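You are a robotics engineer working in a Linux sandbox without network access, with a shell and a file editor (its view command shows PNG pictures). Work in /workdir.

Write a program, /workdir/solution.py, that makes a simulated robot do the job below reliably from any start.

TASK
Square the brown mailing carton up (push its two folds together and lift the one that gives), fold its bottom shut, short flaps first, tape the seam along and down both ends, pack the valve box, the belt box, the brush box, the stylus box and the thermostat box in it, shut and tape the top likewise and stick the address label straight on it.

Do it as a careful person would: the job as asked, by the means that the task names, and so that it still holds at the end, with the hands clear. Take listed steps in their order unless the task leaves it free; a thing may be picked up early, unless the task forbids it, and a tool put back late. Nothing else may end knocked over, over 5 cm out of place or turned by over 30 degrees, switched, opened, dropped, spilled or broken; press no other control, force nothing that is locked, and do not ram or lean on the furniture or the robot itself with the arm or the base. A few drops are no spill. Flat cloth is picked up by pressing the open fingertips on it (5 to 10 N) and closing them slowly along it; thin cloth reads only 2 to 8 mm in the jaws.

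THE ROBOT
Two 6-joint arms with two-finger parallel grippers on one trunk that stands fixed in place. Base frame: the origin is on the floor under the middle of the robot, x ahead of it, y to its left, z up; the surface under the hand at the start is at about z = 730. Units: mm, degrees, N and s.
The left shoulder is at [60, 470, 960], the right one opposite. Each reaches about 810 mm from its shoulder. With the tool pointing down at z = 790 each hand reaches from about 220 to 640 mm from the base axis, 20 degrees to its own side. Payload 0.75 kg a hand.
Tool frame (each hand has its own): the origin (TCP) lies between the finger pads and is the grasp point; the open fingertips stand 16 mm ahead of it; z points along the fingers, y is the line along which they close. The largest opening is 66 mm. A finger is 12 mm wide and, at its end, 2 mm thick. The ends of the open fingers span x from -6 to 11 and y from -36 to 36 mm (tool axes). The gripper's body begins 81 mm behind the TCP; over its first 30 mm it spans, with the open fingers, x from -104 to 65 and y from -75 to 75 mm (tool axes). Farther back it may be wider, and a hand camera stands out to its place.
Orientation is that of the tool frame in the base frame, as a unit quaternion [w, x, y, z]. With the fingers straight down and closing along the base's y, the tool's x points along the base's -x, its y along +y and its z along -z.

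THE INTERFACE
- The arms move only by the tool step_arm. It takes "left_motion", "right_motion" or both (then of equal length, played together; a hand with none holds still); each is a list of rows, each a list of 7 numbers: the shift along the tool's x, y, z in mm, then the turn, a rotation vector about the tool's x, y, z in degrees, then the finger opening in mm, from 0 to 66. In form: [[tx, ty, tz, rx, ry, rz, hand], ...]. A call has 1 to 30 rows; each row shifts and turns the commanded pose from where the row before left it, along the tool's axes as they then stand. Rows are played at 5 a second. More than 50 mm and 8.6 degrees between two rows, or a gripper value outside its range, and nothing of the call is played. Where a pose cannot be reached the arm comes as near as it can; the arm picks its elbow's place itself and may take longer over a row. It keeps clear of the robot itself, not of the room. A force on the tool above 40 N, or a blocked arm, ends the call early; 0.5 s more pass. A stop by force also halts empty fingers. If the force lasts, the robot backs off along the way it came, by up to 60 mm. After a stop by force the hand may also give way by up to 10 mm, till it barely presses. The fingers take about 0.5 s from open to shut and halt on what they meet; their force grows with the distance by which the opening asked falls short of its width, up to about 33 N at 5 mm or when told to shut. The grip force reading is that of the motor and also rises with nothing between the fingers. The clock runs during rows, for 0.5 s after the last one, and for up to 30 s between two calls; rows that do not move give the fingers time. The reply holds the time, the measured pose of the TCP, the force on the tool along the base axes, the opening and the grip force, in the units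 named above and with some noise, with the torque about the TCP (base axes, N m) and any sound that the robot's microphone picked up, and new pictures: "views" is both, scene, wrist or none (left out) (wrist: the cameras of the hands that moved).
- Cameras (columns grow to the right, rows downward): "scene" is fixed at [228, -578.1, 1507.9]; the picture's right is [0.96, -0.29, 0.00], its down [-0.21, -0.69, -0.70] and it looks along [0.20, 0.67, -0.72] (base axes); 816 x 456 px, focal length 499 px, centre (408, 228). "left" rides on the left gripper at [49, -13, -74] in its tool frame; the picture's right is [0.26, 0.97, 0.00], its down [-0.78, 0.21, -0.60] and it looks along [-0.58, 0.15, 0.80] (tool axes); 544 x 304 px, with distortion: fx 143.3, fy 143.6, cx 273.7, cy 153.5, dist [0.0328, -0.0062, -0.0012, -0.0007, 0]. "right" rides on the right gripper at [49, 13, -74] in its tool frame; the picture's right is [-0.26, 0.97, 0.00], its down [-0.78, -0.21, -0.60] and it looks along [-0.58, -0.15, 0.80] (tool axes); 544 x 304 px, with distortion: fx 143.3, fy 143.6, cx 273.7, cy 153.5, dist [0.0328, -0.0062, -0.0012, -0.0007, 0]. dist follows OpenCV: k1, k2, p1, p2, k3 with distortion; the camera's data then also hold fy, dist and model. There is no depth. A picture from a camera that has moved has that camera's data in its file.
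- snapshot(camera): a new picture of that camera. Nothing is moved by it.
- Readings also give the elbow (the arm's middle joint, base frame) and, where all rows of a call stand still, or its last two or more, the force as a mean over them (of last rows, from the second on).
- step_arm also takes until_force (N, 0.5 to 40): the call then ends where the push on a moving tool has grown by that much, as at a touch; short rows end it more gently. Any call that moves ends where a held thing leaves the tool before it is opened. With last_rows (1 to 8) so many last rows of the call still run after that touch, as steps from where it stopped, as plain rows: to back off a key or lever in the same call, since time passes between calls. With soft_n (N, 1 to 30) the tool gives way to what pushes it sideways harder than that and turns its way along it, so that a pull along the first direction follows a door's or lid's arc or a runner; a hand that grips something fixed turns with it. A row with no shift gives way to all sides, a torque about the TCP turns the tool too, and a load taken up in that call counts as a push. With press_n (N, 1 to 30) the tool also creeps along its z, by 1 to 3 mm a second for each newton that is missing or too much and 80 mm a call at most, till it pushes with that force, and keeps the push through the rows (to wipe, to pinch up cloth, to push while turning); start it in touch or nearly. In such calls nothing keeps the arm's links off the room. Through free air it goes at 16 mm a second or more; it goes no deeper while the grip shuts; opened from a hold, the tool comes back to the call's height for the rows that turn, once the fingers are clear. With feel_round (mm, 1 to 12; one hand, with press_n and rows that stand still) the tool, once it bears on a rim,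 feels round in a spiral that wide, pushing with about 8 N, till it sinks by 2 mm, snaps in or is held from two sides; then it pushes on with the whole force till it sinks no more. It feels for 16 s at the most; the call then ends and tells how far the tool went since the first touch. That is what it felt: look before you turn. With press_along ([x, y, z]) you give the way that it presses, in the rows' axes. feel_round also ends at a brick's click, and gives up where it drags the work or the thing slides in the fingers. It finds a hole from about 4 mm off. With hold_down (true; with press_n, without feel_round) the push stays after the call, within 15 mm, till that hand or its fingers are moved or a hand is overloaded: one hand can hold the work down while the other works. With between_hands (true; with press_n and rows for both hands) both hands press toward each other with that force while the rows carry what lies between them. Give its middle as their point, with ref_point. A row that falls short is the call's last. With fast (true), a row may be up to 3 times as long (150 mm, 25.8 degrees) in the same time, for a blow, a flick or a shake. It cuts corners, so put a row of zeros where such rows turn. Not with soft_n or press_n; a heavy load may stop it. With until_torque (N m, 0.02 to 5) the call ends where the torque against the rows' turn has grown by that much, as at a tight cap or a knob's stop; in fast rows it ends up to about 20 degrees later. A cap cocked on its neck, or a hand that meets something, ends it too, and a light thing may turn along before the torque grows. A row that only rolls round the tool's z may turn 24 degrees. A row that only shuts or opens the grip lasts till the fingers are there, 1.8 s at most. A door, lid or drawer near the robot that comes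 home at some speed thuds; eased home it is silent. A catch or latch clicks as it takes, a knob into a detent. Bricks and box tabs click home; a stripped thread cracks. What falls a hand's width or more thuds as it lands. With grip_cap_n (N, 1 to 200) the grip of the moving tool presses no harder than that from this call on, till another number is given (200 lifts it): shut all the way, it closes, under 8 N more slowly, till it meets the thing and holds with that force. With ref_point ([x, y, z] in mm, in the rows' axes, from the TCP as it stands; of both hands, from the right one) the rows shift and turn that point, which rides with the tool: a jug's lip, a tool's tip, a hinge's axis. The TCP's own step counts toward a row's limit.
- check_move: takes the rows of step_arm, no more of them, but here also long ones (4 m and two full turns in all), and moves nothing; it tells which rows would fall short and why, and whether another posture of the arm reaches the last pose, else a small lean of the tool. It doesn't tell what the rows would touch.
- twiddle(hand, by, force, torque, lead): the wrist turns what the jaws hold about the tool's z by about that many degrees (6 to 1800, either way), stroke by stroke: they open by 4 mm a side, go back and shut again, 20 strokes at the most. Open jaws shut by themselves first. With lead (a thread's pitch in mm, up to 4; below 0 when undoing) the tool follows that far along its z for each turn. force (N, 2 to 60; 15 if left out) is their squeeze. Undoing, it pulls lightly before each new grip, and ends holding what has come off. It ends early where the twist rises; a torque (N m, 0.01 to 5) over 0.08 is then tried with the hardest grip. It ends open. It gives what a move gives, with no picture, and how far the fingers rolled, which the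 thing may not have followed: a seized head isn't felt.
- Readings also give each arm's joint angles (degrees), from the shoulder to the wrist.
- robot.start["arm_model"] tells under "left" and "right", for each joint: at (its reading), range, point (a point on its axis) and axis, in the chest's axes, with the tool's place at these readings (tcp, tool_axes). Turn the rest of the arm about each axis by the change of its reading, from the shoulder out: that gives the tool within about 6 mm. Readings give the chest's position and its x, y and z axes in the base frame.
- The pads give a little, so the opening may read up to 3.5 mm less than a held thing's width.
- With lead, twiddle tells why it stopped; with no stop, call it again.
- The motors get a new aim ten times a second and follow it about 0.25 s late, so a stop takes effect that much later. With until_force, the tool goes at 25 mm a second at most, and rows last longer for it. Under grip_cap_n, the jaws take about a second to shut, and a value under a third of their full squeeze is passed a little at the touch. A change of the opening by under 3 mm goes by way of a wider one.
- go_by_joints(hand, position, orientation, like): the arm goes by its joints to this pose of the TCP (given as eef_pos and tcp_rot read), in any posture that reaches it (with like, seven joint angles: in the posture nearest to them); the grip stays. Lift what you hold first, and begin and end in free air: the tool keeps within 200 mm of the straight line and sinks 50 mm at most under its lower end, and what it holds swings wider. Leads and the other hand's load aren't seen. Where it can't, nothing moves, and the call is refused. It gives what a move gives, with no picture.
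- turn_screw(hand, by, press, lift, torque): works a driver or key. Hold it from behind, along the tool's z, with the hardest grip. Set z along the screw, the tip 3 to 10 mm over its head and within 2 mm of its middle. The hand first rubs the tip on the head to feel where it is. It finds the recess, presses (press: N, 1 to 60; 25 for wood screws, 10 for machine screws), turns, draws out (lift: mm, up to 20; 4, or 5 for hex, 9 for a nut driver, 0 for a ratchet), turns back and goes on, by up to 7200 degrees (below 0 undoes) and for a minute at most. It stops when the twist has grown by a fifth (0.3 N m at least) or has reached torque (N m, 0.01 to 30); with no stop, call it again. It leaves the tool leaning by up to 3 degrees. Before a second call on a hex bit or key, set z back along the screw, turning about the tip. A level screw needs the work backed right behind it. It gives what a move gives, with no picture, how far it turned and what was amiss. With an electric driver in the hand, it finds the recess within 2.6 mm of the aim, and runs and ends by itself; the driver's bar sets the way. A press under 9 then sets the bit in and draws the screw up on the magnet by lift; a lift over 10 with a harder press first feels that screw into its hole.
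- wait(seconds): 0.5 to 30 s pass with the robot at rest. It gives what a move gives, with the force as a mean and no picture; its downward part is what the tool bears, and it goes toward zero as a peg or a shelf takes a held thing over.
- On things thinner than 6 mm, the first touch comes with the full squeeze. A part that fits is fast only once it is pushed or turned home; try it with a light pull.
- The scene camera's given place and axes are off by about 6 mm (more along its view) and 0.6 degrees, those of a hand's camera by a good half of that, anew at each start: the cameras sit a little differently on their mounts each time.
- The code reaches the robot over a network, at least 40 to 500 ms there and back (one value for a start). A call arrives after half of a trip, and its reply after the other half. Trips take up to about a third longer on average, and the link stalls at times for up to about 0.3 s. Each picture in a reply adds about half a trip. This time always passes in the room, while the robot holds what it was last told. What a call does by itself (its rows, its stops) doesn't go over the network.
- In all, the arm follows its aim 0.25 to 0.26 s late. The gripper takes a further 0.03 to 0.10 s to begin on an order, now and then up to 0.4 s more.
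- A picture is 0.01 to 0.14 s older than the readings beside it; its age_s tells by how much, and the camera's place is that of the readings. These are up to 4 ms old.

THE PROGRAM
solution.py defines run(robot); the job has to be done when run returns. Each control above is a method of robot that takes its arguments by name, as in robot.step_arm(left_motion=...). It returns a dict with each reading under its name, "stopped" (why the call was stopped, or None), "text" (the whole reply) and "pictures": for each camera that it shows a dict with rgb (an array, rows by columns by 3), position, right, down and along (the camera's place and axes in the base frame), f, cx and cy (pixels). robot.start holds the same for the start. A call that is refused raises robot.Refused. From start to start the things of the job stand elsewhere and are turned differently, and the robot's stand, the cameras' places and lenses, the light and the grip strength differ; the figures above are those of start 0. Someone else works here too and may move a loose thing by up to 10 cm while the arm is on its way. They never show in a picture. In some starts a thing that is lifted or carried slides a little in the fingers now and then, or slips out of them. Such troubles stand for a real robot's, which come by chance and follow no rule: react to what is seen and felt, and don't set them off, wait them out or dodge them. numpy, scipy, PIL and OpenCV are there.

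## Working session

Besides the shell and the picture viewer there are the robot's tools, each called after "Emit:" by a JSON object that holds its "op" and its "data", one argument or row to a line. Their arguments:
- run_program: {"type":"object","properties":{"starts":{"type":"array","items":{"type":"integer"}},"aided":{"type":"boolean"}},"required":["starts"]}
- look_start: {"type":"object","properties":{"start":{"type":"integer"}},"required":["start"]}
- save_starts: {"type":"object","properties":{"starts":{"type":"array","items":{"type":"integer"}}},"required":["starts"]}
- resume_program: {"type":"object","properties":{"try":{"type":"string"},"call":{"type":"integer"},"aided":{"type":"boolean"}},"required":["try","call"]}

Start 0 reads:
clock: 0.0
left_eef_pos: [457.3, 358.5, 1005.4]
left_tcp_rot: [-0.011, 0.001, 1.0, 0.003]
left_force: [0.1, 0.1, 0.0]
left_moment: [0.04, 0.03, -0.01]
left_grip_width: 65.9
left_gripper_force: 0.0
left_joint angles: [15.6, 11.7, 0.0, 85.3, 0.1, 84.2, 15.5]
left_elbow: [174.5, 435.9, 1241.3]
right_eef_pos: [285.9, 4.3, 936.3]
right_tcp_rot: [-0.006, -0.004, 1.0, -0.011]
right_force: [0.1, -0.2, 0.1]
right_moment: [0.0, -0.02, 0.03]
right_grip_width: 65.9
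right_gripper_force: 0.0
right_joint angles: [64.5, 37.9, 0.0, 56.7, 0.1, 86.9, 64.0]
right_elbow: [160.3, -263.4, 1160.0]
chest position: [-0.1, 0.0, 960.2]
chest axes: [[1.0, 0.0, 0.0], [0.0, 1.0, 0.0], [0.0, 0.0, 1.0]]
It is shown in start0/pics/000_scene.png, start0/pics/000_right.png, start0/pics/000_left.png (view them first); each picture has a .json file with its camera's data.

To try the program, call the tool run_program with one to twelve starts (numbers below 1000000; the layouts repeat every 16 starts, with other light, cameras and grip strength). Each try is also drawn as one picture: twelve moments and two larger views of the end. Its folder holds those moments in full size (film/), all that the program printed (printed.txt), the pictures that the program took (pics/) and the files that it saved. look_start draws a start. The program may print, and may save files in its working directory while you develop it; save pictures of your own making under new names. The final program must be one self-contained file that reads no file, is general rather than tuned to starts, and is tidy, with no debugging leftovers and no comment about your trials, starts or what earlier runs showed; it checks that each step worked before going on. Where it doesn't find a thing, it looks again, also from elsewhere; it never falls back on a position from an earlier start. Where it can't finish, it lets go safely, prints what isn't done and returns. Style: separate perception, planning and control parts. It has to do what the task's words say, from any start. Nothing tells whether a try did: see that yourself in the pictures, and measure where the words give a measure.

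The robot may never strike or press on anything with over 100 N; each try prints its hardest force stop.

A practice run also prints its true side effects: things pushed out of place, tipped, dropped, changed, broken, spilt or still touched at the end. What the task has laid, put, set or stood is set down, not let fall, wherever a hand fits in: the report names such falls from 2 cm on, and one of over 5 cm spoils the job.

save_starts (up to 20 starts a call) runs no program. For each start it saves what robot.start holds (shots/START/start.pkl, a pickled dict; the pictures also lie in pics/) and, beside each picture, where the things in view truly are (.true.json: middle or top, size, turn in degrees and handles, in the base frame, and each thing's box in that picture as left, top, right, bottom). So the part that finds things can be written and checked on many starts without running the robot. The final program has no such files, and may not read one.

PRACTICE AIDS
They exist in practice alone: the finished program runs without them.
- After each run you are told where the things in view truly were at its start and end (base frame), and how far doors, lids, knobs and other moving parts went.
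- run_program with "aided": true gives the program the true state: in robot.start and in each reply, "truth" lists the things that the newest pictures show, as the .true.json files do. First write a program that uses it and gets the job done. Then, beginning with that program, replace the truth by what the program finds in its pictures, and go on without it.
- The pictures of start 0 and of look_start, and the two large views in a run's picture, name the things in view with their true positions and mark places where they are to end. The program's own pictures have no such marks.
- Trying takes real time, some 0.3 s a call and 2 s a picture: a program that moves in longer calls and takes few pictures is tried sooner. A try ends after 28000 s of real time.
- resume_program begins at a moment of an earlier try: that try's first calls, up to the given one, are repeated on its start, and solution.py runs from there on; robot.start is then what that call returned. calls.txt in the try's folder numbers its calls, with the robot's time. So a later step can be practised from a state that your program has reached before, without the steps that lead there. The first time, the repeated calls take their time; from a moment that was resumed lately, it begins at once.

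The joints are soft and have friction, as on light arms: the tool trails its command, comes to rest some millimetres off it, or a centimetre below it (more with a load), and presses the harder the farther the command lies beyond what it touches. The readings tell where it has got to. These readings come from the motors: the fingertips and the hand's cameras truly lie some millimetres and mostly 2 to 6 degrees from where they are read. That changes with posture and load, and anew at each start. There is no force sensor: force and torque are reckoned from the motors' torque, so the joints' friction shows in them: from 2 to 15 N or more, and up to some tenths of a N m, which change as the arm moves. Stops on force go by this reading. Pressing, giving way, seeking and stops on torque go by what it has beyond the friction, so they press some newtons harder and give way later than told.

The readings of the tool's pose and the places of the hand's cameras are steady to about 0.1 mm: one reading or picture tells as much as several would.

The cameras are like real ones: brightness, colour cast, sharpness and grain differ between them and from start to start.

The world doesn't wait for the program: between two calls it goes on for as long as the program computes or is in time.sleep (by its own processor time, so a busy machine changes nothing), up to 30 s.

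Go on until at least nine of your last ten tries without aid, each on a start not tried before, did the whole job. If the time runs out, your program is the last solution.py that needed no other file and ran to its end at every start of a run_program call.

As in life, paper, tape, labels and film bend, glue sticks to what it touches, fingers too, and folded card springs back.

```bash
cd /workdir; ls -laR . | head -50; cat start0/pics/*.json; nproc; free -g; python3 -c "import cv2, scipy, numpy, sys; print(cv2.__version__, scipy.__version__, numpy.__version__, sys.version)"; pip list 2>/dev/null
```

```text
.:
total 16
drwxr-xr-x  4 agent agent 4096 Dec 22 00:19 .
drwxr-xr-x 22 root  root  4096 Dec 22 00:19 ..
drwxr-xr-x  2 agent agent 4096 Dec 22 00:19 pics
drwxr-xr-x  3 agent agent 4096 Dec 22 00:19 start0

./pics:
total 8
drwxr-xr-x 2 agent agent 4096 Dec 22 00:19 .
drwxr-xr-x 4 agent agent 4096 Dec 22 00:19 ..

./start0:
total 12
drwxr-xr-x 3 agent agent 4096 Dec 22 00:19 .
drwxr-xr-x 4 agent agent 4096 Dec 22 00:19 ..
drwxr-xr-x 2 agent agent 4096 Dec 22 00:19 pics

./start0/pics:
total 1000
drwxr-xr-x 2 agent agent   4096 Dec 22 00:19 .
drwxr-xr-x 3 agent agent   4096 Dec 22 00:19 ..
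-rw-r--r-- 1 agent agent    274 Jan  1  1970 000_left.json
-rw-r--r-- 1 agent agent 240622 Jan  1  1970 000_left.png
-rw-r--r-- 1 agent agent    276 Jan  1  1970 000_right.json
-rw-r--r-- 1 agent agent 222068 Jan  1  1970 000_right.png
-rw-r--r-- 1 agent agent    197 Jan  1  1970 000_scene.json
-rw-r--r-- 1 agent agent 536414 Jan  1  1970 000_scene.png
{"position": [409.9, 345.3, 1079.6], "right": [-0.2554, 0.9668, 0.0094], "down": [0.7876, 0.2024, 0.582], "along": [0.5608, 0.156, -0.8132], "f": 143.3, "cx": 273.7, "cy": 153.5, "fy": 143.6, "dist": [0.0328, -0.0062, -0.0012, -0.0007, 0], "model": "radial", "age_s": 0.044}{"position": [238.9, 17.6, 1010.3], "right": [0.2462, 0.9689, -0.0244], "down": [0.7845, -0.1844, 0.592], "along": [0.5691, -0.1649, -0.8055], "f": 143.3, "cx": 273.7, "cy": 153.5, "fy": 143.6, "dist": [0.0328, -0.0062, -0.0012, -0.0007, 0], "model": "radial", "age_s": 0.035}{"position": [228.0, -578.1, 1507.9], "right": [0.9559, -0.2937, 0.0], "down": [-0.2109, -0.6863, -0.6961], "along": [0.2045, 0.6654, -0.7179], "f": 498.7, "cx": 408.0, "cy": 228.0, "age_s": 0.084}2
               total        used        free      shared  buff/cache   available
Mem:               3           0           3           0           0           3
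Swap:              0           0           0
4.12.0 1.16.1 2.3.5 3.13.15 (main, Aug  5 2026, 12:25:43) [GCC 15.3.0]
```

View /workdir/start0/pics/000_scene.png

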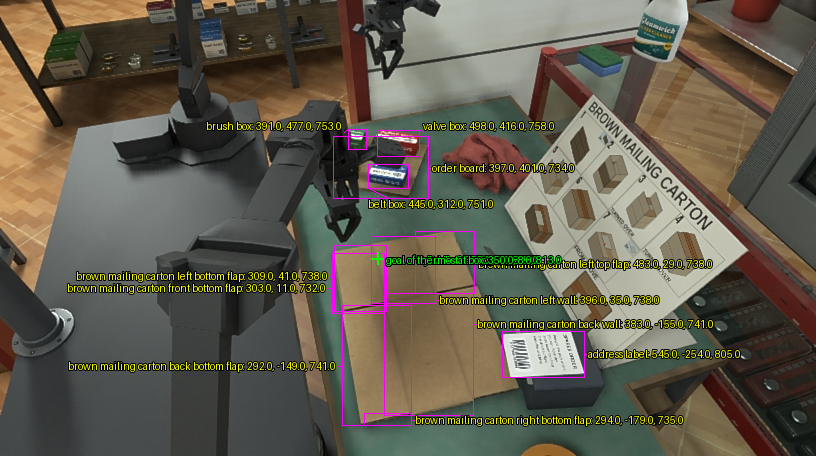

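View /workdir/start0/pics/000_right.png

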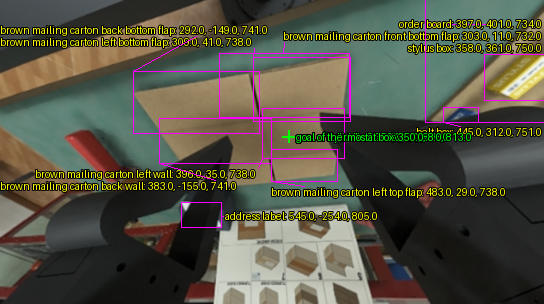

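View /workdir/start0/pics/000_left.png

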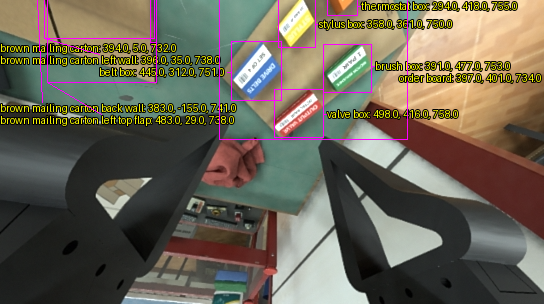

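Emit:
{"op": "save_starts", "data": {
  "starts": [0,1,2,3,4,5,6,7,8,9,10,11,12,13,14,15]
}}

```text
shots/0: start.pkl, pics/000_scene.true.json, pics/000_right.true.json, pics/000_left.true.json
shots/1: start.pkl, pics/000_scene.true.json, pics/000_right.true.json, pics/000_left.true.json
shots/2: start.pkl, pics/000_scene.true.json, pics/000_right.true.json, pics/000_left.true.json
shots/3: start.pkl, pics/000_scene.true.json, pics/000_right.true.json, pics/000_left.true.json
shots/4: start.pkl, pics/000_scene.true.json, pics/000_right.true.json, pics/000_left.true.json
shots/5: start.pkl, pics/000_scene.true.json, pics/000_right.true.json, pics/000_left.true.json
shots/6: start.pkl, pics/000_scene.true.json, pics/000_right.true.json, pics/000_left.true.json
shots/7: start.pkl, pics/000_scene.true.json, pics/000_right.true.json, pics/000_left.true.json
shots/8: start.pkl, pics/000_scene.true.json, pics/000_right.true.json, pics/000_left.true.json
shots/9: start.pkl, pics/000_scene.true.json, pics/000_right.true.json, pics/000_left.true.json
shots/10: start.pkl, pics/000_scene.true.json, pics/000_right.true.json, pics/000_left.true.json
shots/11: start.pkl, pics/000_scene.true.json, pics/000_right.true.json, pics/000_left.true.json
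shots/12: start.pkl, pics/000_scene.true.json, pics/000_right.true.json, pics/000_left.true.json
shots/13: start.pkl, pics/000_scene.true.json, pics/000_right.true.json, pics/000_left.true.json
shots/14: start.pkl, pics/000_scene.true.json, pics/000_right.true.json, pics/000_left.true.json
shots/15: start.pkl, pics/000_scene.true.json, pics/000_right.true.json, pics/000_left.true.json
```

```bash
cd /workdir; ls -R shots/0; for c in scene right left; do echo $c; cat shots/0/pics/000_$c.true.json; echo; done; python3 -c "
import pickle
d=pickle.load(open('shots/0/start.pkl','rb'))
for k,v in d.items():
    if k=='pictures':
        for c,p in v.items(): print(c,{a:(b if a!='rgb' else b.shape) for a,b in p.items()})
    else: print(k,v)
"
```

```text
shots/0:
pics
start.pkl

shots/0/pics:
000_left.json
000_left.png
000_left.true.json
000_right.json
000_right.png
000_right.true.json
000_scene.json
000_scene.png
000_scene.true.json
scene
{"time_s": 0.0, "things": [{"name": "brown mailing carton", "centre": [394.0, 5.0, 732.0], "size": [220.0, 101.0, 4.0], "yaw": -94.0, "tilt": 0, "foot_top_z": [730.0, 733.0]}, {"name": "valve box", "centre": [498.0, 416.0, 758.0], "size": [104.0, 38.0, 38.0], "yaw": -32.0, "tilt": 0, "foot_top_z": [739.0, 777.0], "box": [377, 130, 419, 156]}, {"name": "brown mailing carton inside", "top": [350.0, 8.0, 813.0], "size": [208.0, 148.0], "yaw": -94.0}, {"name": "belt box", "centre": [445.0, 312.0, 751.0], "size": [84.0, 55.0, 24.0], "yaw": -32.0, "tilt": 0, "foot_top_z": [739.0, 763.0], "box": [368, 164, 408, 188]}, {"name": "brush box", "centre": [391.0, 477.0, 753.0], "size": [66.0, 42.0, 28.0], "yaw": -32.0, "tilt": 0, "foot_top_z": [739.0, 767.0], "box": [348, 129, 366, 149]}, {"name": "stylus box", "centre": [358.0, 361.0, 750.0], "size":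 [50.0, 36.0, 22.0], "yaw": -32.0, "tilt": 0, "foot_top_z": [739.0, 761.0]}, {"name": "thermostat box", "centre": [294.0, 418.0, 755.0], "size": [46.0, 46.0, 32.0], "yaw": -32.0, "tilt": 0, "foot_top_z": [739.0, 771.0]}, {"name": "address label", "centre": [545.0, -254.0, 805.0], "size": [76.0, 114.0, 0.0], "yaw": -104.0, "tilt": 0, "foot_top_z": [804.0, 806.0], "box": [502, 331, 584, 377]}, {"name": "brown mailing carton left bottom flap", "centre": [309.0, 41.0, 738.0], "handles": [[275.0, 17.0, 739.0]], "moves": "turns", "axis": [-0.07, -1.0, 0.03], "pivot": [349.0, 38.0, 738.0], "now": 0.0, "shut_open": [90.0, 0.0], "box": [334, 245, 386, 311]}, {"name": "brown mailing carton front bottom flap", "centre": [303.0, 11.0, 732.0], "handles": [[273.0, 49.0, 732.0]], "moves": "turns", "axis": [0.07, 1.0, 0.0], "pivot": [344.0, 8.0, 732.0], "now": 0.0, "shut_open": [90.0, 0.0], "box": [332, 253, 384, 313]}, {"name": "brown mailing carton left wall", "centre": [396.0, 35.0, 738.0], "moves": "turns", "axis": [-1.0, 0.07, 0.0], "pivot": [391.0, -45.0, 739.0], "now": 2.0, "shut_open": [90.0, 0.0], "box": [371, 236, 435, 303]}, {"name": "brown mailing carton back bottom flap", "centre": [292.0, -149.0, 741.0], "handles": [[258.0, -182.0, 741.0]], "moves": "turns", "axis": [-0.07, -1.0, 0.0], "pivot": [333.0, -151.0, 741.0], "now": 0.0, "shut_open": [90.0, 0.0], "box": [342, 305, 411, 425]}, {"name": "brown mailing carton back wall", "centre": [383.0, -155.0, 741.0], "moves": "turns", "axis": [-1.0, 0.07, 0.0], "pivot": [376.0, -265.0, 739.0], "now": 178.0, "shut_open": [90.0, 0.0], "box": [384, 293, 473, 415]}, {"name": "brown mailing carton right bottom flap", "centre": [294.0, -179.0, 735.0], "handles": [[264.0, -151.0, 734.0]], "moves": "turns", "axis": [0.07, 1.0, -0.03], "pivot":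 [335.0, -182.0, 735.0], "now": -0.0, "shut_open": [90.0, 0.0], "box": [364, 413, 411, 425]}, {"name": "brown mailing carton left top flap", "centre": [483.0, 29.0, 738.0], "handles": [[516.0, 27.0, 738.0]], "moves": "turns", "axis": [0.07, 1.0, -0.03], "pivot": [443.0, 32.0, 738.0], "now": 0.0, "shut_open": [90.0, 0.0], "box": [415, 231, 474, 293]}, {"name": "order board", "centre": [397.0, 401.0, 734.0], "size": [200.0, 300.0, 9.0], "yaw": -122.0, "tilt": 0, "foot_top_z": [730.0, 739.0], "box": [333, 136, 428, 198]}]}
right
{"time_s": 0.0, "things": [{"name": "brown mailing carton", "centre": [394.0, 5.0, 732.0], "size": [220.0, 101.0, 4.0], "yaw": -94.0, "tilt": 0, "foot_top_z": [730.0, 733.0]}, {"name": "valve box", "centre": [498.0, 416.0, 758.0], "size": [104.0, 38.0, 38.0], "yaw": -32.0, "tilt": 0, "foot_top_z": [739.0, 777.0]}, {"name": "brown mailing carton inside", "top": [350.0, 8.0, 813.0], "size": [208.0, 148.0], "yaw": -94.0}, {"name": "belt box", "centre": [445.0, 312.0, 751.0], "size": [84.0, 55.0, 24.0], "yaw": -32.0, "tilt": 0, "foot_top_z": [739.0, 763.0], "box": [443, 107, 478, 122]}, {"name": "brush box", "centre": [391.0, 477.0, 753.0], "size": [66.0, 42.0, 28.0], "yaw": -32.0, "tilt": 0, "foot_top_z": [739.0, 767.0]}, {"name": "stylus box", "centre": [358.0, 361.0, 750.0], "size": [50.0, 36.0, 22.0], "yaw": -32.0, "tilt": 0, "foot_top_z": [739.0, 761.0], "box": [484, 54, 553, 100]}, {"name": "thermostat box", "centre": [294.0, 418.0, 755.0], "size": [46.0, 46.0, 32.0], "yaw": -32.0, "tilt": 0, "foot_top_z": [739.0, 771.0]}, {"name": "address label", "centre": [545.0, -254.0, 805.0], "size": [76.0, 114.0, 0.0], "yaw": -104.0, "tilt": 0, "foot_top_z": [804.0, 806.0], "box": [181, 202, 221, 227]}, {"name": "brown mailing carton left bottom flap", "centre":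 [309.0, 41.0, 738.0], "handles": [[275.0, 17.0, 739.0]], "moves": "turns", "axis": [-0.07, -1.0, 0.03], "pivot": [349.0, 38.0, 738.0], "now": 0.0, "shut_open": [90.0, 0.0], "box": [253, 57, 350, 121]}, {"name": "brown mailing carton front bottom flap", "centre": [303.0, 11.0, 732.0], "handles": [[273.0, 49.0, 732.0]], "moves": "turns", "axis": [0.07, 1.0, 0.0], "pivot": [344.0, 8.0, 732.0], "now": 0.0, "shut_open": [90.0, 0.0], "box": [219, 53, 349, 117]}, {"name": "brown mailing carton left wall", "centre": [396.0, 35.0, 738.0], "moves": "turns", "axis": [-1.0, 0.07, 0.0], "pivot": [391.0, -45.0, 739.0], "now": 2.0, "shut_open": [90.0, 0.0], "box": [262, 108, 344, 158]}, {"name": "brown mailing carton back bottom flap", "centre": [292.0, -149.0, 741.0], "handles": [[258.0, -182.0, 741.0]], "moves": "turns", "axis": [-0.07, -1.0, 0.0], "pivot": [333.0, -151.0, 741.0], "now": 0.0, "shut_open": [90.0, 0.0], "box": [133, 71, 259, 133]}, {"name": "brown mailing carton back wall", "centre": [383.0, -155.0, 741.0], "moves": "turns", "axis": [-1.0, 0.07, 0.0], "pivot": [376.0, -265.0, 739.0], "now": 178.0, "shut_open": [90.0, 0.0], "box": [159, 118, 271, 163]}, {"name": "brown mailing carton right bottom flap", "centre": [294.0, -179.0, 735.0], "handles": [[264.0, -151.0, 734.0]], "moves": "turns", "axis": [0.07, 1.0, -0.03], "pivot": [335.0, -182.0, 735.0], "now": -0.0, "shut_open": [90.0, 0.0]}, {"name": "brown mailing carton left top flap", "centre": [483.0, 29.0, 738.0], "handles": [[516.0, 27.0, 738.0]], "moves": "turns", "axis": [0.07, 1.0, -0.03], "pivot": [443.0, 32.0, 738.0], "now": 0.0, "shut_open": [90.0, 0.0], "box": [271, 149, 337, 181]}, {"name": "order board", "centre": [397.0, 401.0, 734.0], "size": [200.0, 300.0, 9.0], "yaw": -122.0, "tilt": 0, "foot_top_z": [730.0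, 739.0], "box": [425, -4, 553, 122]}]}
left
{"time_s": 0.0, "things": [{"name": "brown mailing carton", "centre": [394.0, 5.0, 732.0], "size": [220.0, 101.0, 4.0], "yaw": -94.0, "tilt": 0, "foot_top_z": [730.0, 733.0], "box": [150, -6, 156, 42]}, {"name": "valve box", "centre": [498.0, 416.0, 758.0], "size": [104.0, 38.0, 38.0], "yaw": -32.0, "tilt": 0, "foot_top_z": [739.0, 777.0], "box": [274, 89, 323, 137]}, {"name": "brown mailing carton inside", "top": [350.0, 8.0, 813.0], "size": [208.0, 148.0], "yaw": -94.0}, {"name": "belt box", "centre": [445.0, 312.0, 751.0], "size": [84.0, 55.0, 24.0], "yaw": -32.0, "tilt": 0, "foot_top_z": [739.0, 763.0], "box": [231, 41, 281, 100]}, {"name": "brush box", "centre": [391.0, 477.0, 753.0], "size": [66.0, 42.0, 28.0], "yaw": -32.0, "tilt": 0, "foot_top_z": [739.0, 767.0], "box": [323, 44, 371, 92]}, {"name": "stylus box", "centre": [358.0, 361.0, 750.0], "size": [50.0, 36.0, 22.0], "yaw": -32.0, "tilt": 0, "foot_top_z": [739.0, 761.0], "box": [278, -3, 315, 47]}, {"name": "thermostat box", "centre": [294.0, 418.0, 755.0], "size": [46.0, 46.0, 32.0], "yaw": -32.0, "tilt": 0, "foot_top_z": [739.0, 771.0], "box": [327, -5, 357, 15]}, {"name": "address label", "centre": [545.0, -254.0, 805.0], "size": [76.0, 114.0, 0.0], "yaw": -104.0, "tilt": 0, "foot_top_z": [804.0, 806.0]}, {"name": "brown mailing carton left bottom flap", "centre": [309.0, 41.0, 738.0], "handles": [[275.0, 17.0, 739.0]], "moves": "turns", "axis": [-0.07, -1.0, 0.03], "pivot": [349.0, 38.0, 738.0], "now": 0.0, "shut_open": [90.0, 0.0]}, {"name": "brown mailing carton front bottom flap", "centre": [303.0, 11.0, 732.0], "handles": [[273.0, 49.0, 732.0]], "moves": "turns", "axis": [0.07, 1.0, 0.0], "pivot": [344.0, 8.0, 732.0], "now": 0.0, "shut_open": [90.0, 0.0]},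 {"name": "brown mailing carton left wall", "centre": [396.0, 35.0, 738.0], "moves": "turns", "axis": [-1.0, 0.07, 0.0], "pivot": [391.0, -45.0, 739.0], "now": 2.0, "shut_open": [90.0, 0.0], "box": [44, -6, 154, 38]}, {"name": "brown mailing carton back bottom flap", "centre": [292.0, -149.0, 741.0], "handles": [[258.0, -182.0, 741.0]], "moves": "turns", "axis": [-0.07, -1.0, 0.0], "pivot": [333.0, -151.0, 741.0], "now": 0.0, "shut_open": [90.0, 0.0]}, {"name": "brown mailing carton back wall", "centre": [383.0, -155.0, 741.0], "moves": "turns", "axis": [-1.0, 0.07, 0.0], "pivot": [376.0, -265.0, 739.0], "now": 178.0, "shut_open": [90.0, 0.0], "box": [37, -7, 47, -1]}, {"name": "brown mailing carton right bottom flap", "centre": [294.0, -179.0, 735.0], "handles": [[264.0, -151.0, 734.0]], "moves": "turns", "axis": [0.07, 1.0, -0.03], "pivot": [335.0, -182.0, 735.0], "now": -0.0, "shut_open": [90.0, 0.0]}, {"name": "brown mailing carton left top flap", "centre": [483.0, 29.0, 738.0], "handles": [[516.0, 27.0, 738.0]], "moves": "turns", "axis": [0.07, 1.0, -0.03], "pivot": [443.0, 32.0, 738.0], "now": 0.0, "shut_open": [90.0, 0.0], "box": [47, -5, 156, 82]}, {"name": "order board", "centre": [397.0, 401.0, 734.0], "size": [200.0, 300.0, 9.0], "yaw": -122.0, "tilt": 0, "foot_top_z": [730.0, 739.0], "box": [219, -6, 407, 139]}]}
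stopped None
text clock: 0.0
left_eef_pos: [457.3, 358.5, 1005.4]
left_tcp_rot: [-0.011, 0.001, 1.0, 0.003]
left_force: [0.1, 0.1, 0.0]
left_moment: [0.04, 0.03, -0.01]
left_grip_width: 65.9
left_gripper_force: 0.0
left_joint angles: [15.6, 11.7, 0.0, 85.3, 0.1, 84.2, 15.5]
left_elbow: [174.5, 435.9, 1241.3]
right_eef_pos: [285.9, 4.3, 936.3]
right_tcp_rot: [-0.006, -0.004, 1.0, -0.011]
right_force: [0.1, -0.2, 0.1]
right_moment: [0.0, -0.02, 0.03]
right_grip_width: 65.9
right_gripper_force: 0.0
right_joint angles: [64.5, 37.9, 0.0, 56.7, 0.1, 86.9, 64.0]
right_elbow: [160.3, -263.4, 1160.0]
chest position: [-0.1, 0.0, 960.2]
chest axes: [[1.0, 0.0, 0.0], [0.0, 1.0, 0.0], [0.0, 0.0, 1.0]]
clock 0.0
left_eef_pos [457.3, 358.5, 1005.4]
left_tcp_rot [-0.011, 0.001, 1.0, 0.003]
left_force [0.1, 0.1, 0.0]
left_moment [0.04, 0.03, -0.01]
left_grip_width 65.9
left_gripper_force 0.0
left_joint angles [15.6, 11.7, 0.0, 85.3, 0.1, 84.2, 15.5]
left_elbow [174.5, 435.9, 1241.3]
right_eef_pos [285.9, 4.3, 936.3]
right_tcp_rot [-0.006, -0.004, 1.0, -0.011]
right_force [0.1, -0.2, 0.1]
right_moment [0.0, -0.02, 0.03]
right_grip_width 65.9
right_gripper_force 0.0
right_joint angles [64.5, 37.9, 0.0, 56.7, 0.1, 86.9, 64.0]
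right_elbow [160.3, -263.4, 1160.0]
chest position [-0.1, 0.0, 960.2]
chest axes [[1.0, 0.0, 0.0], [0.0, 1.0, 0.0], [0.0, 0.0, 1.0]]
scene {'position': array([ 228. , -578.1, 1507.9]), 'right': array([ 0.9559, -0.2937,  0.    ]), 'down': array([-0.2109, -0.6863, -0.6961]), 'along': array([ 0.2045,  0.6654, -0.7179]), 'f': 498.7, 'cx': 408.0, 'cy': 228.0, 'age_s': 0.084, 'rgb': (456, 816, 3)}
right {'position': array([ 238.9,   17.6, 1010.3]), 'right': array([ 0.2462,  0.9689, -0.0244]), 'down': array([ 0.7845, -0.1844,  0.592 ]), 'along': array([ 0.5691, -0.1649, -0.8055]), 'f': 143.3, 'cx': 273.7, 'cy': 153.5, 'fy': 143.6, 'dist': array([ 0.0328, -0.0062, -0.0012, -0.0007,  0.    ]), 'model': 'radial', 'age_s': 0.035, 'rgb': (304, 544, 3)}
left {'position': array([ 409.9,  345.3, 1079.6]), 'right': array([-0.2554,  0.9668,  0.0094]), 'down': array([0.7876, 0.2024, 0.582 ]), 'along': array([ 0.5608,  0.156 , -0.8132]), 'f': 143.3, 'cx': 273.7, 'cy': 153.5, 'fy': 143.6, 'dist': array([ 0.0328, -0.0062, -0.0012, -0.0007,  0.    ]), 'model': 'radial', 'age_s': 0.044, 'rgb': (304, 544, 3)}
arm_model {'left': {'at': [15.65, 11.7, 0.0, 85.32, 0.06, 84.24, 15.47], 'range': [[-175.0, 175.0], [-104.0, 70.0], [0.0, 0.0], [2.0, 178.0], [-175.0, 175.0], [-105.0, 126.0], [-175.0, 175.0]], 'point': [[60.0, 470.0, -48.0], [60.0, 470.0, 0.0], [60.0, 470.0, 0.0], [174.7, 437.9, 281.7], [365.9, 384.3, 257.3], [461.4, 357.5, 245.0], [459.2, 358.1, 140.3]], 'axis': [[0.0, 0.0, -1.0], [0.2698, 0.9629, 0.0], [0.0, 0.0, 0.0], [0.2698, 0.9629, 0.0], [-0.9557, 0.2677, 0.1222], [0.2696, 0.963, -0.0011], [0.0215, -0.0049, 0.9998]], 'slides': [False, False, False, False, False, False, False], 'tcp': [457.2, 358.5, 45.3], 'tool_axes': [[-0.9998, 0.0022, 0.0207], [0.0023, 1.0, 0.0049], [-0.0207, 0.0049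, -0.9998]]}, 'right': {'at': [64.49, 37.94, 0.0, 56.66, 0.12, 86.87, 63.96], 'range': [[-175.0, 175.0], [-104.0, 70.0], [0.0, 0.0], [2.0, 178.0], [-175.0, 175.0], [-105.0, 126.0], [-175.0, 175.0]], 'point': [[60.0, -470.0, -48.1], [60.0, -470.0, 0.0], [60.0, -470.0, 0.0], [159.7, -261.2, 200.0], [245.5, -81.2, 184.0], [288.5, 8.7, 176.0], [287.1, 6.4, 71.3]], 'axis': [[0.0, 0.0, 1.0], [-0.9025, 0.4307, 0.0], [0.0, 0.0, 0.0], [-0.9025, 0.4307, 0.0], [0.4293, 0.8996, -0.0801], [-0.9024, 0.4309, 0.002], [-0.0129, -0.0222, -0.9997]], 'slides': [False, False, False, False, False, False, False], 'tcp': [286.0, 4.3, -23.7], 'tool_axes': [[-0.9999, -0.0081, 0.0123], [-0.0084, 0.9997, -0.0221], [-0.0121, -0.0222, -0.9997]]}}
```

```bash
cd /workdir; mkdir -p viz; python3 -c "
import cv2, numpy as np
for g in range(2):
    ims=[cv2.imread(f'shots/{i}/pics/000_scene.png') for i in range(g*8,g*8+8)]
    rows=[np.hstack(ims[2*r:2*r+2]) for r in range(4)]
    cv2.imwrite(f'viz/scenes{g}.png',np.vstack(rows))
"
```

```text
(no output)
```

View /workdir/viz/scenes0.png

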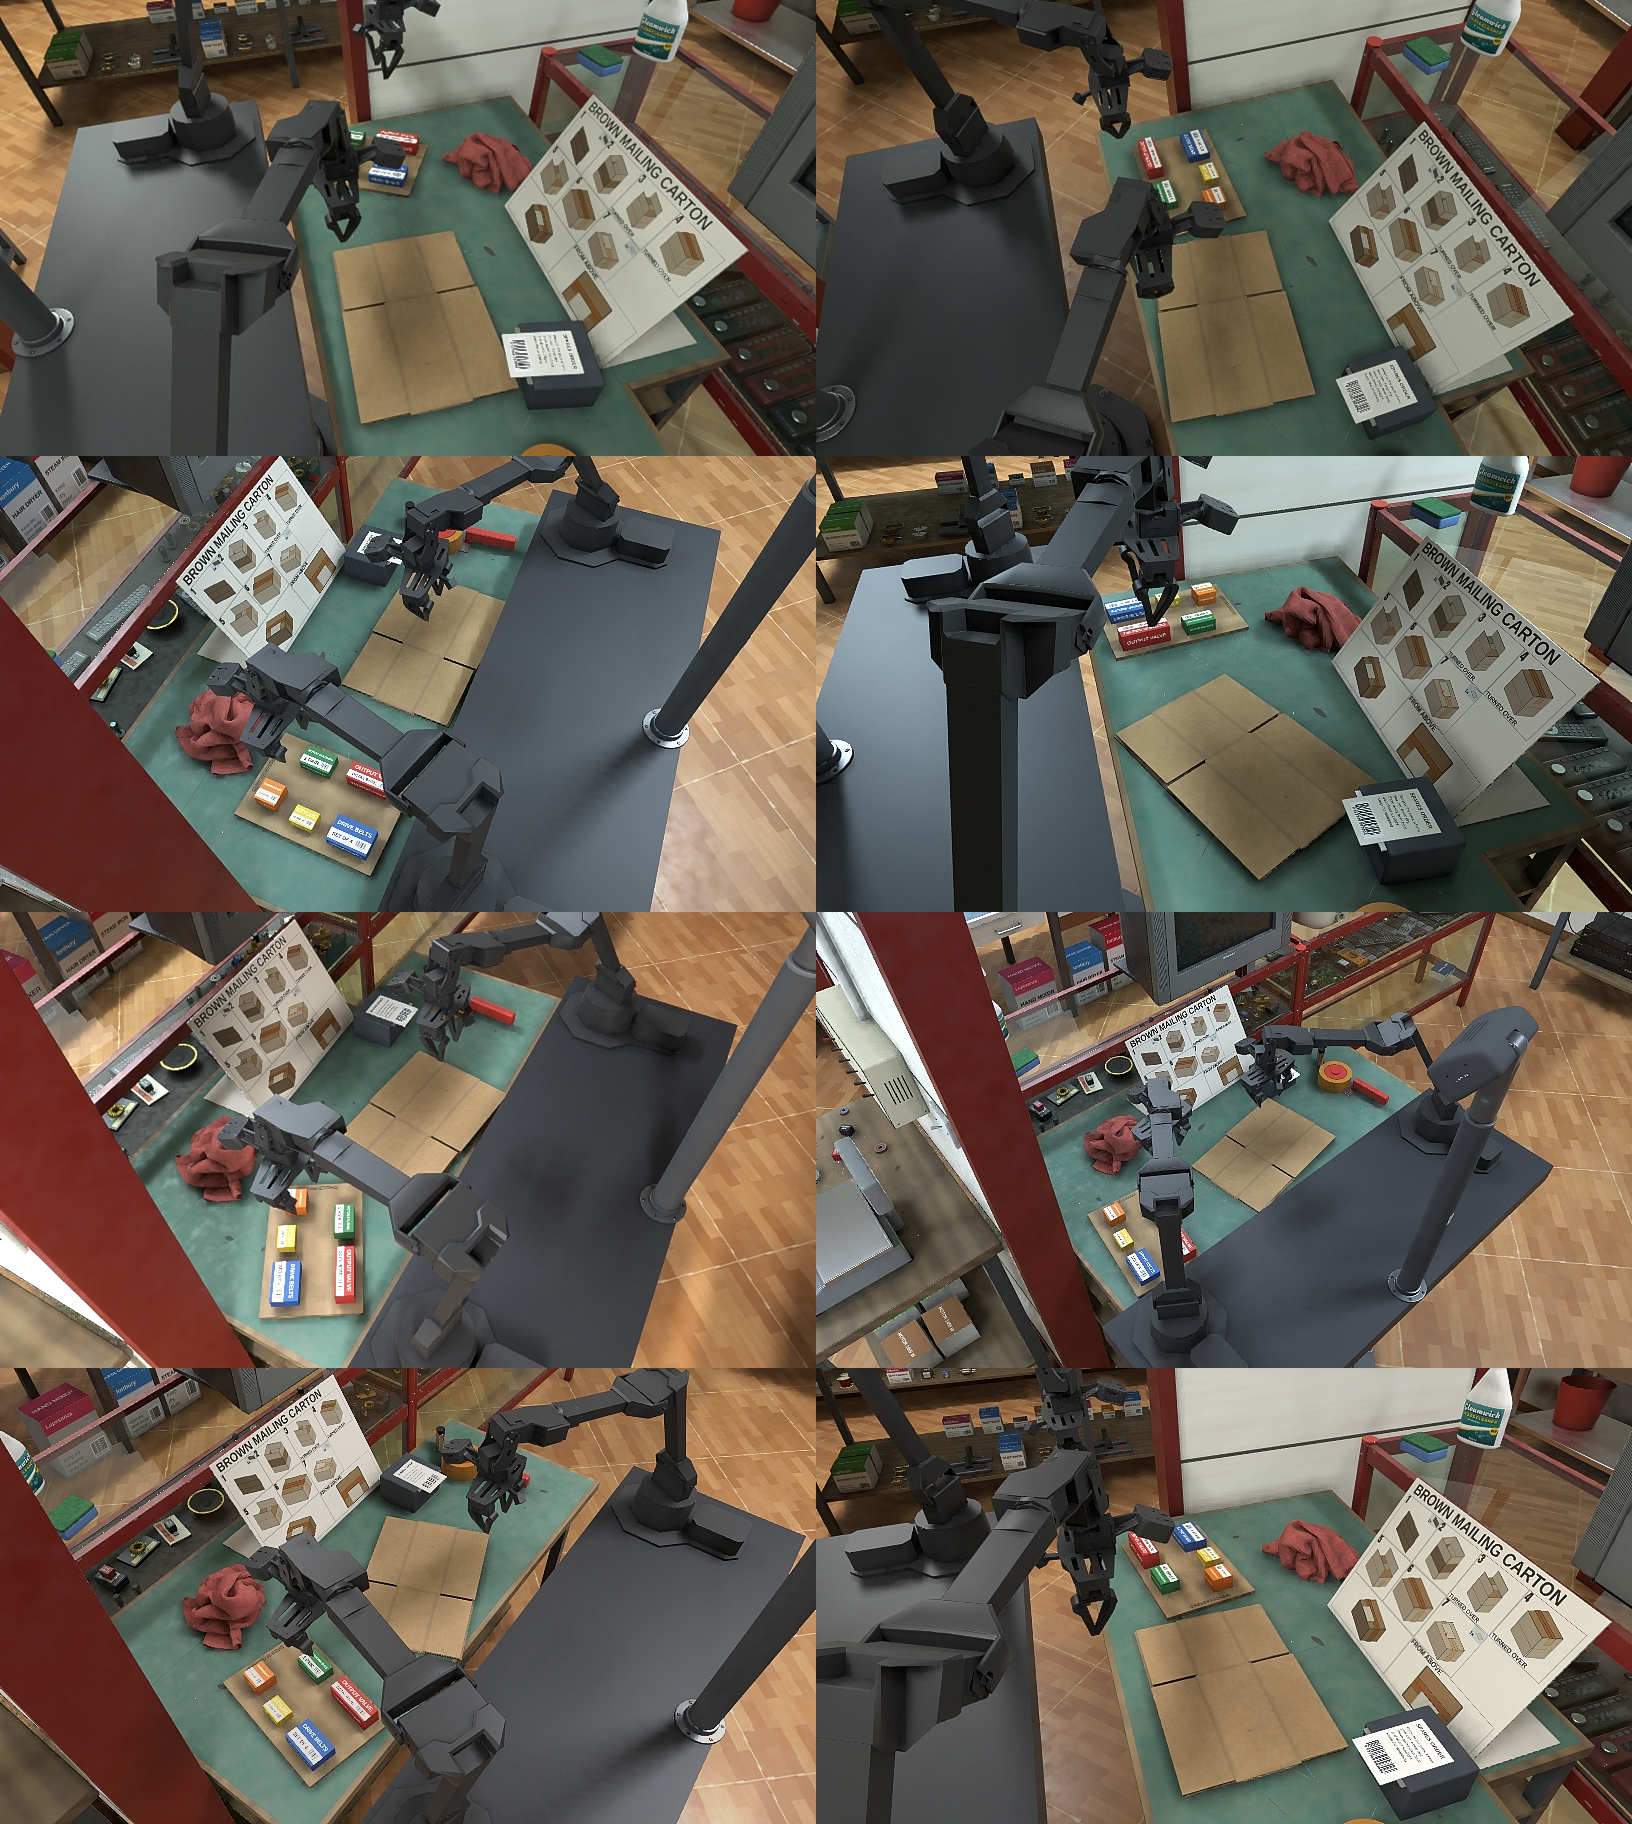

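View /workdir/viz/scenes1.png

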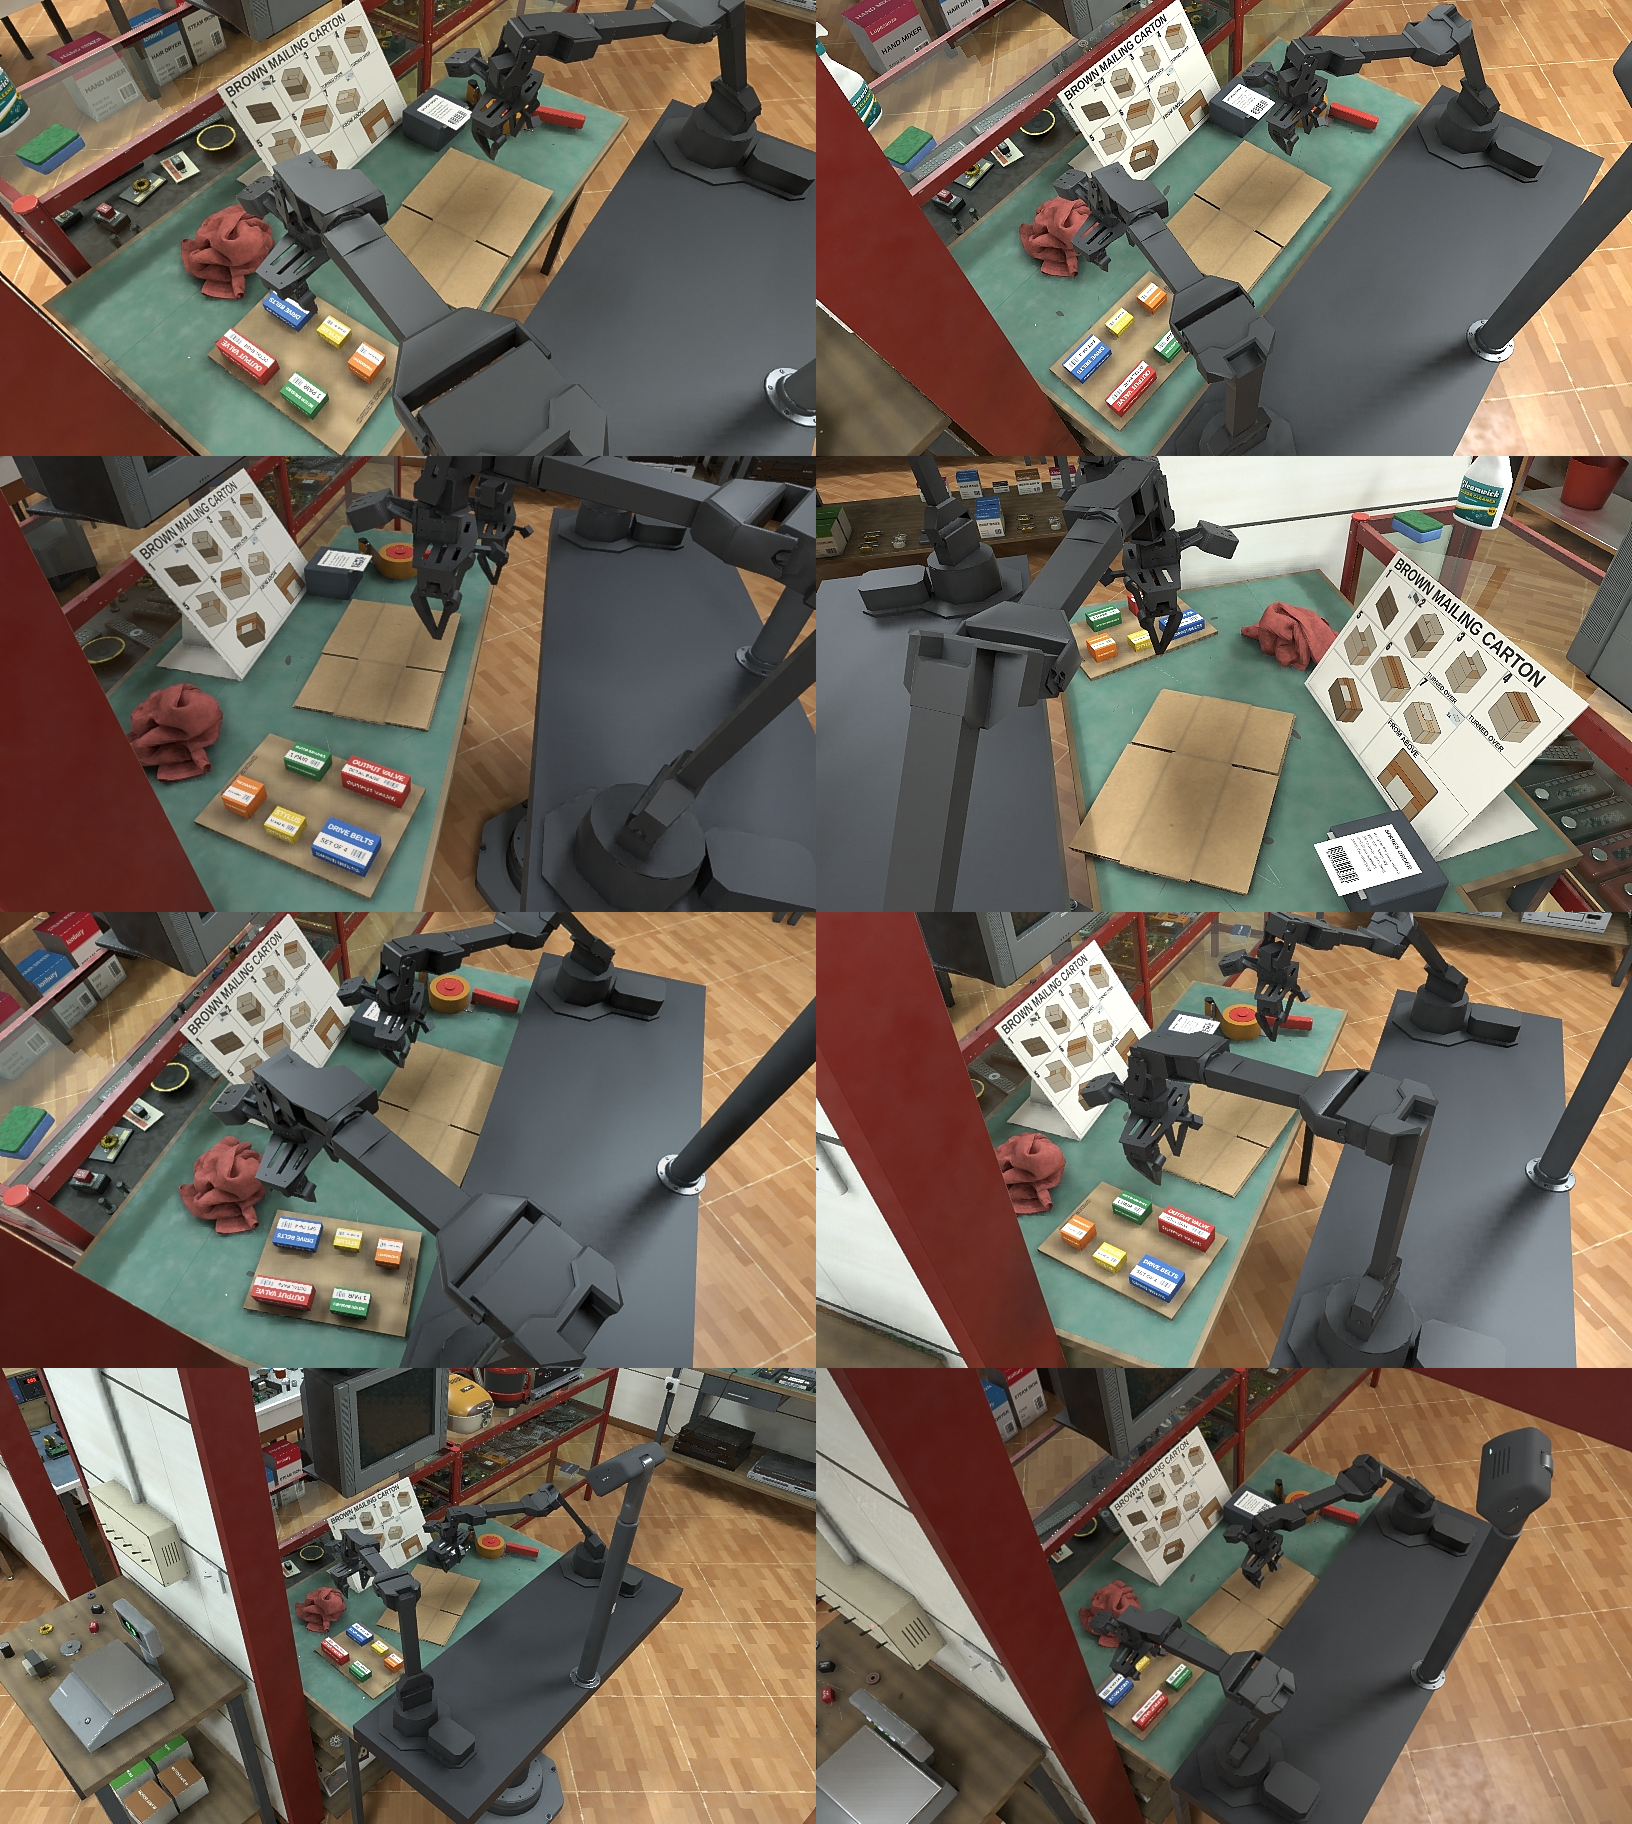

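```bash
cd /workdir; python3 -c "
import json,pickle,numpy as np
names=set()
for i in range(16):
    T={}
    for c in ('scene','left','right'):
        for t in json.load(open(f'shots/{i}/pics/000_{c}.true.json'))['things']:
            T[t['name']]=t; names.add(t['name'])
    d=pickle.load(open(f'shots/{i}/start.pkl','rb'))
    def s(n):
        t=T.get(n)
        return '-' if t is None else str([int(x) for x in t['centre']])+' %d'%t['yaw']
    print(i,'carton',s('brown mailing carton'),T['brown mailing carton']['size'],'label',s('address label'),'board',s('order board'),[ (n,T[n]['centre'],T[n].get('yaw')) for n in T if 'tape' in n], d['chest position'][2], d['scene']['position'].round().tolist())
print(names)
for t in json.load(open(f'shots/5/pics/000_scene.true.json'))['things']: print(t)
"
python3 -c "
import cv2
a=cv2.imread('shots/11/pics/000_scene.png')[80:420,480:790]
b=cv2.imread('shots/12/pics/000_scene.png')[30:140,400:540]
a=cv2.resize(a,None,fx=3,fy=3,interpolation=cv2.INTER_CUBIC)
cv2.imwrite('viz/poster.png',a)
cv2.imwrite('viz/gun.png',cv2.resize(b,None,fx=6,fy=6,interpolation=cv2.INTER_CUBIC))
"
```

```text
Traceback (most recent call last):
  File "<string>", line 13, in <module>
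    print(i,'carton',s('brown mailing carton'),T['brown mailing carton']['size'],'label',s('address label'),'board',s('order board'),[ (n,T[n]['centre'],T[n].get('yaw')) for n in T if 'tape' in n], d['chest position'][2], d['scene']['position'].round().tolist())
                                                                                                                                                                                                                              ~^^^^^^^^^
KeyError: 'scene'
```

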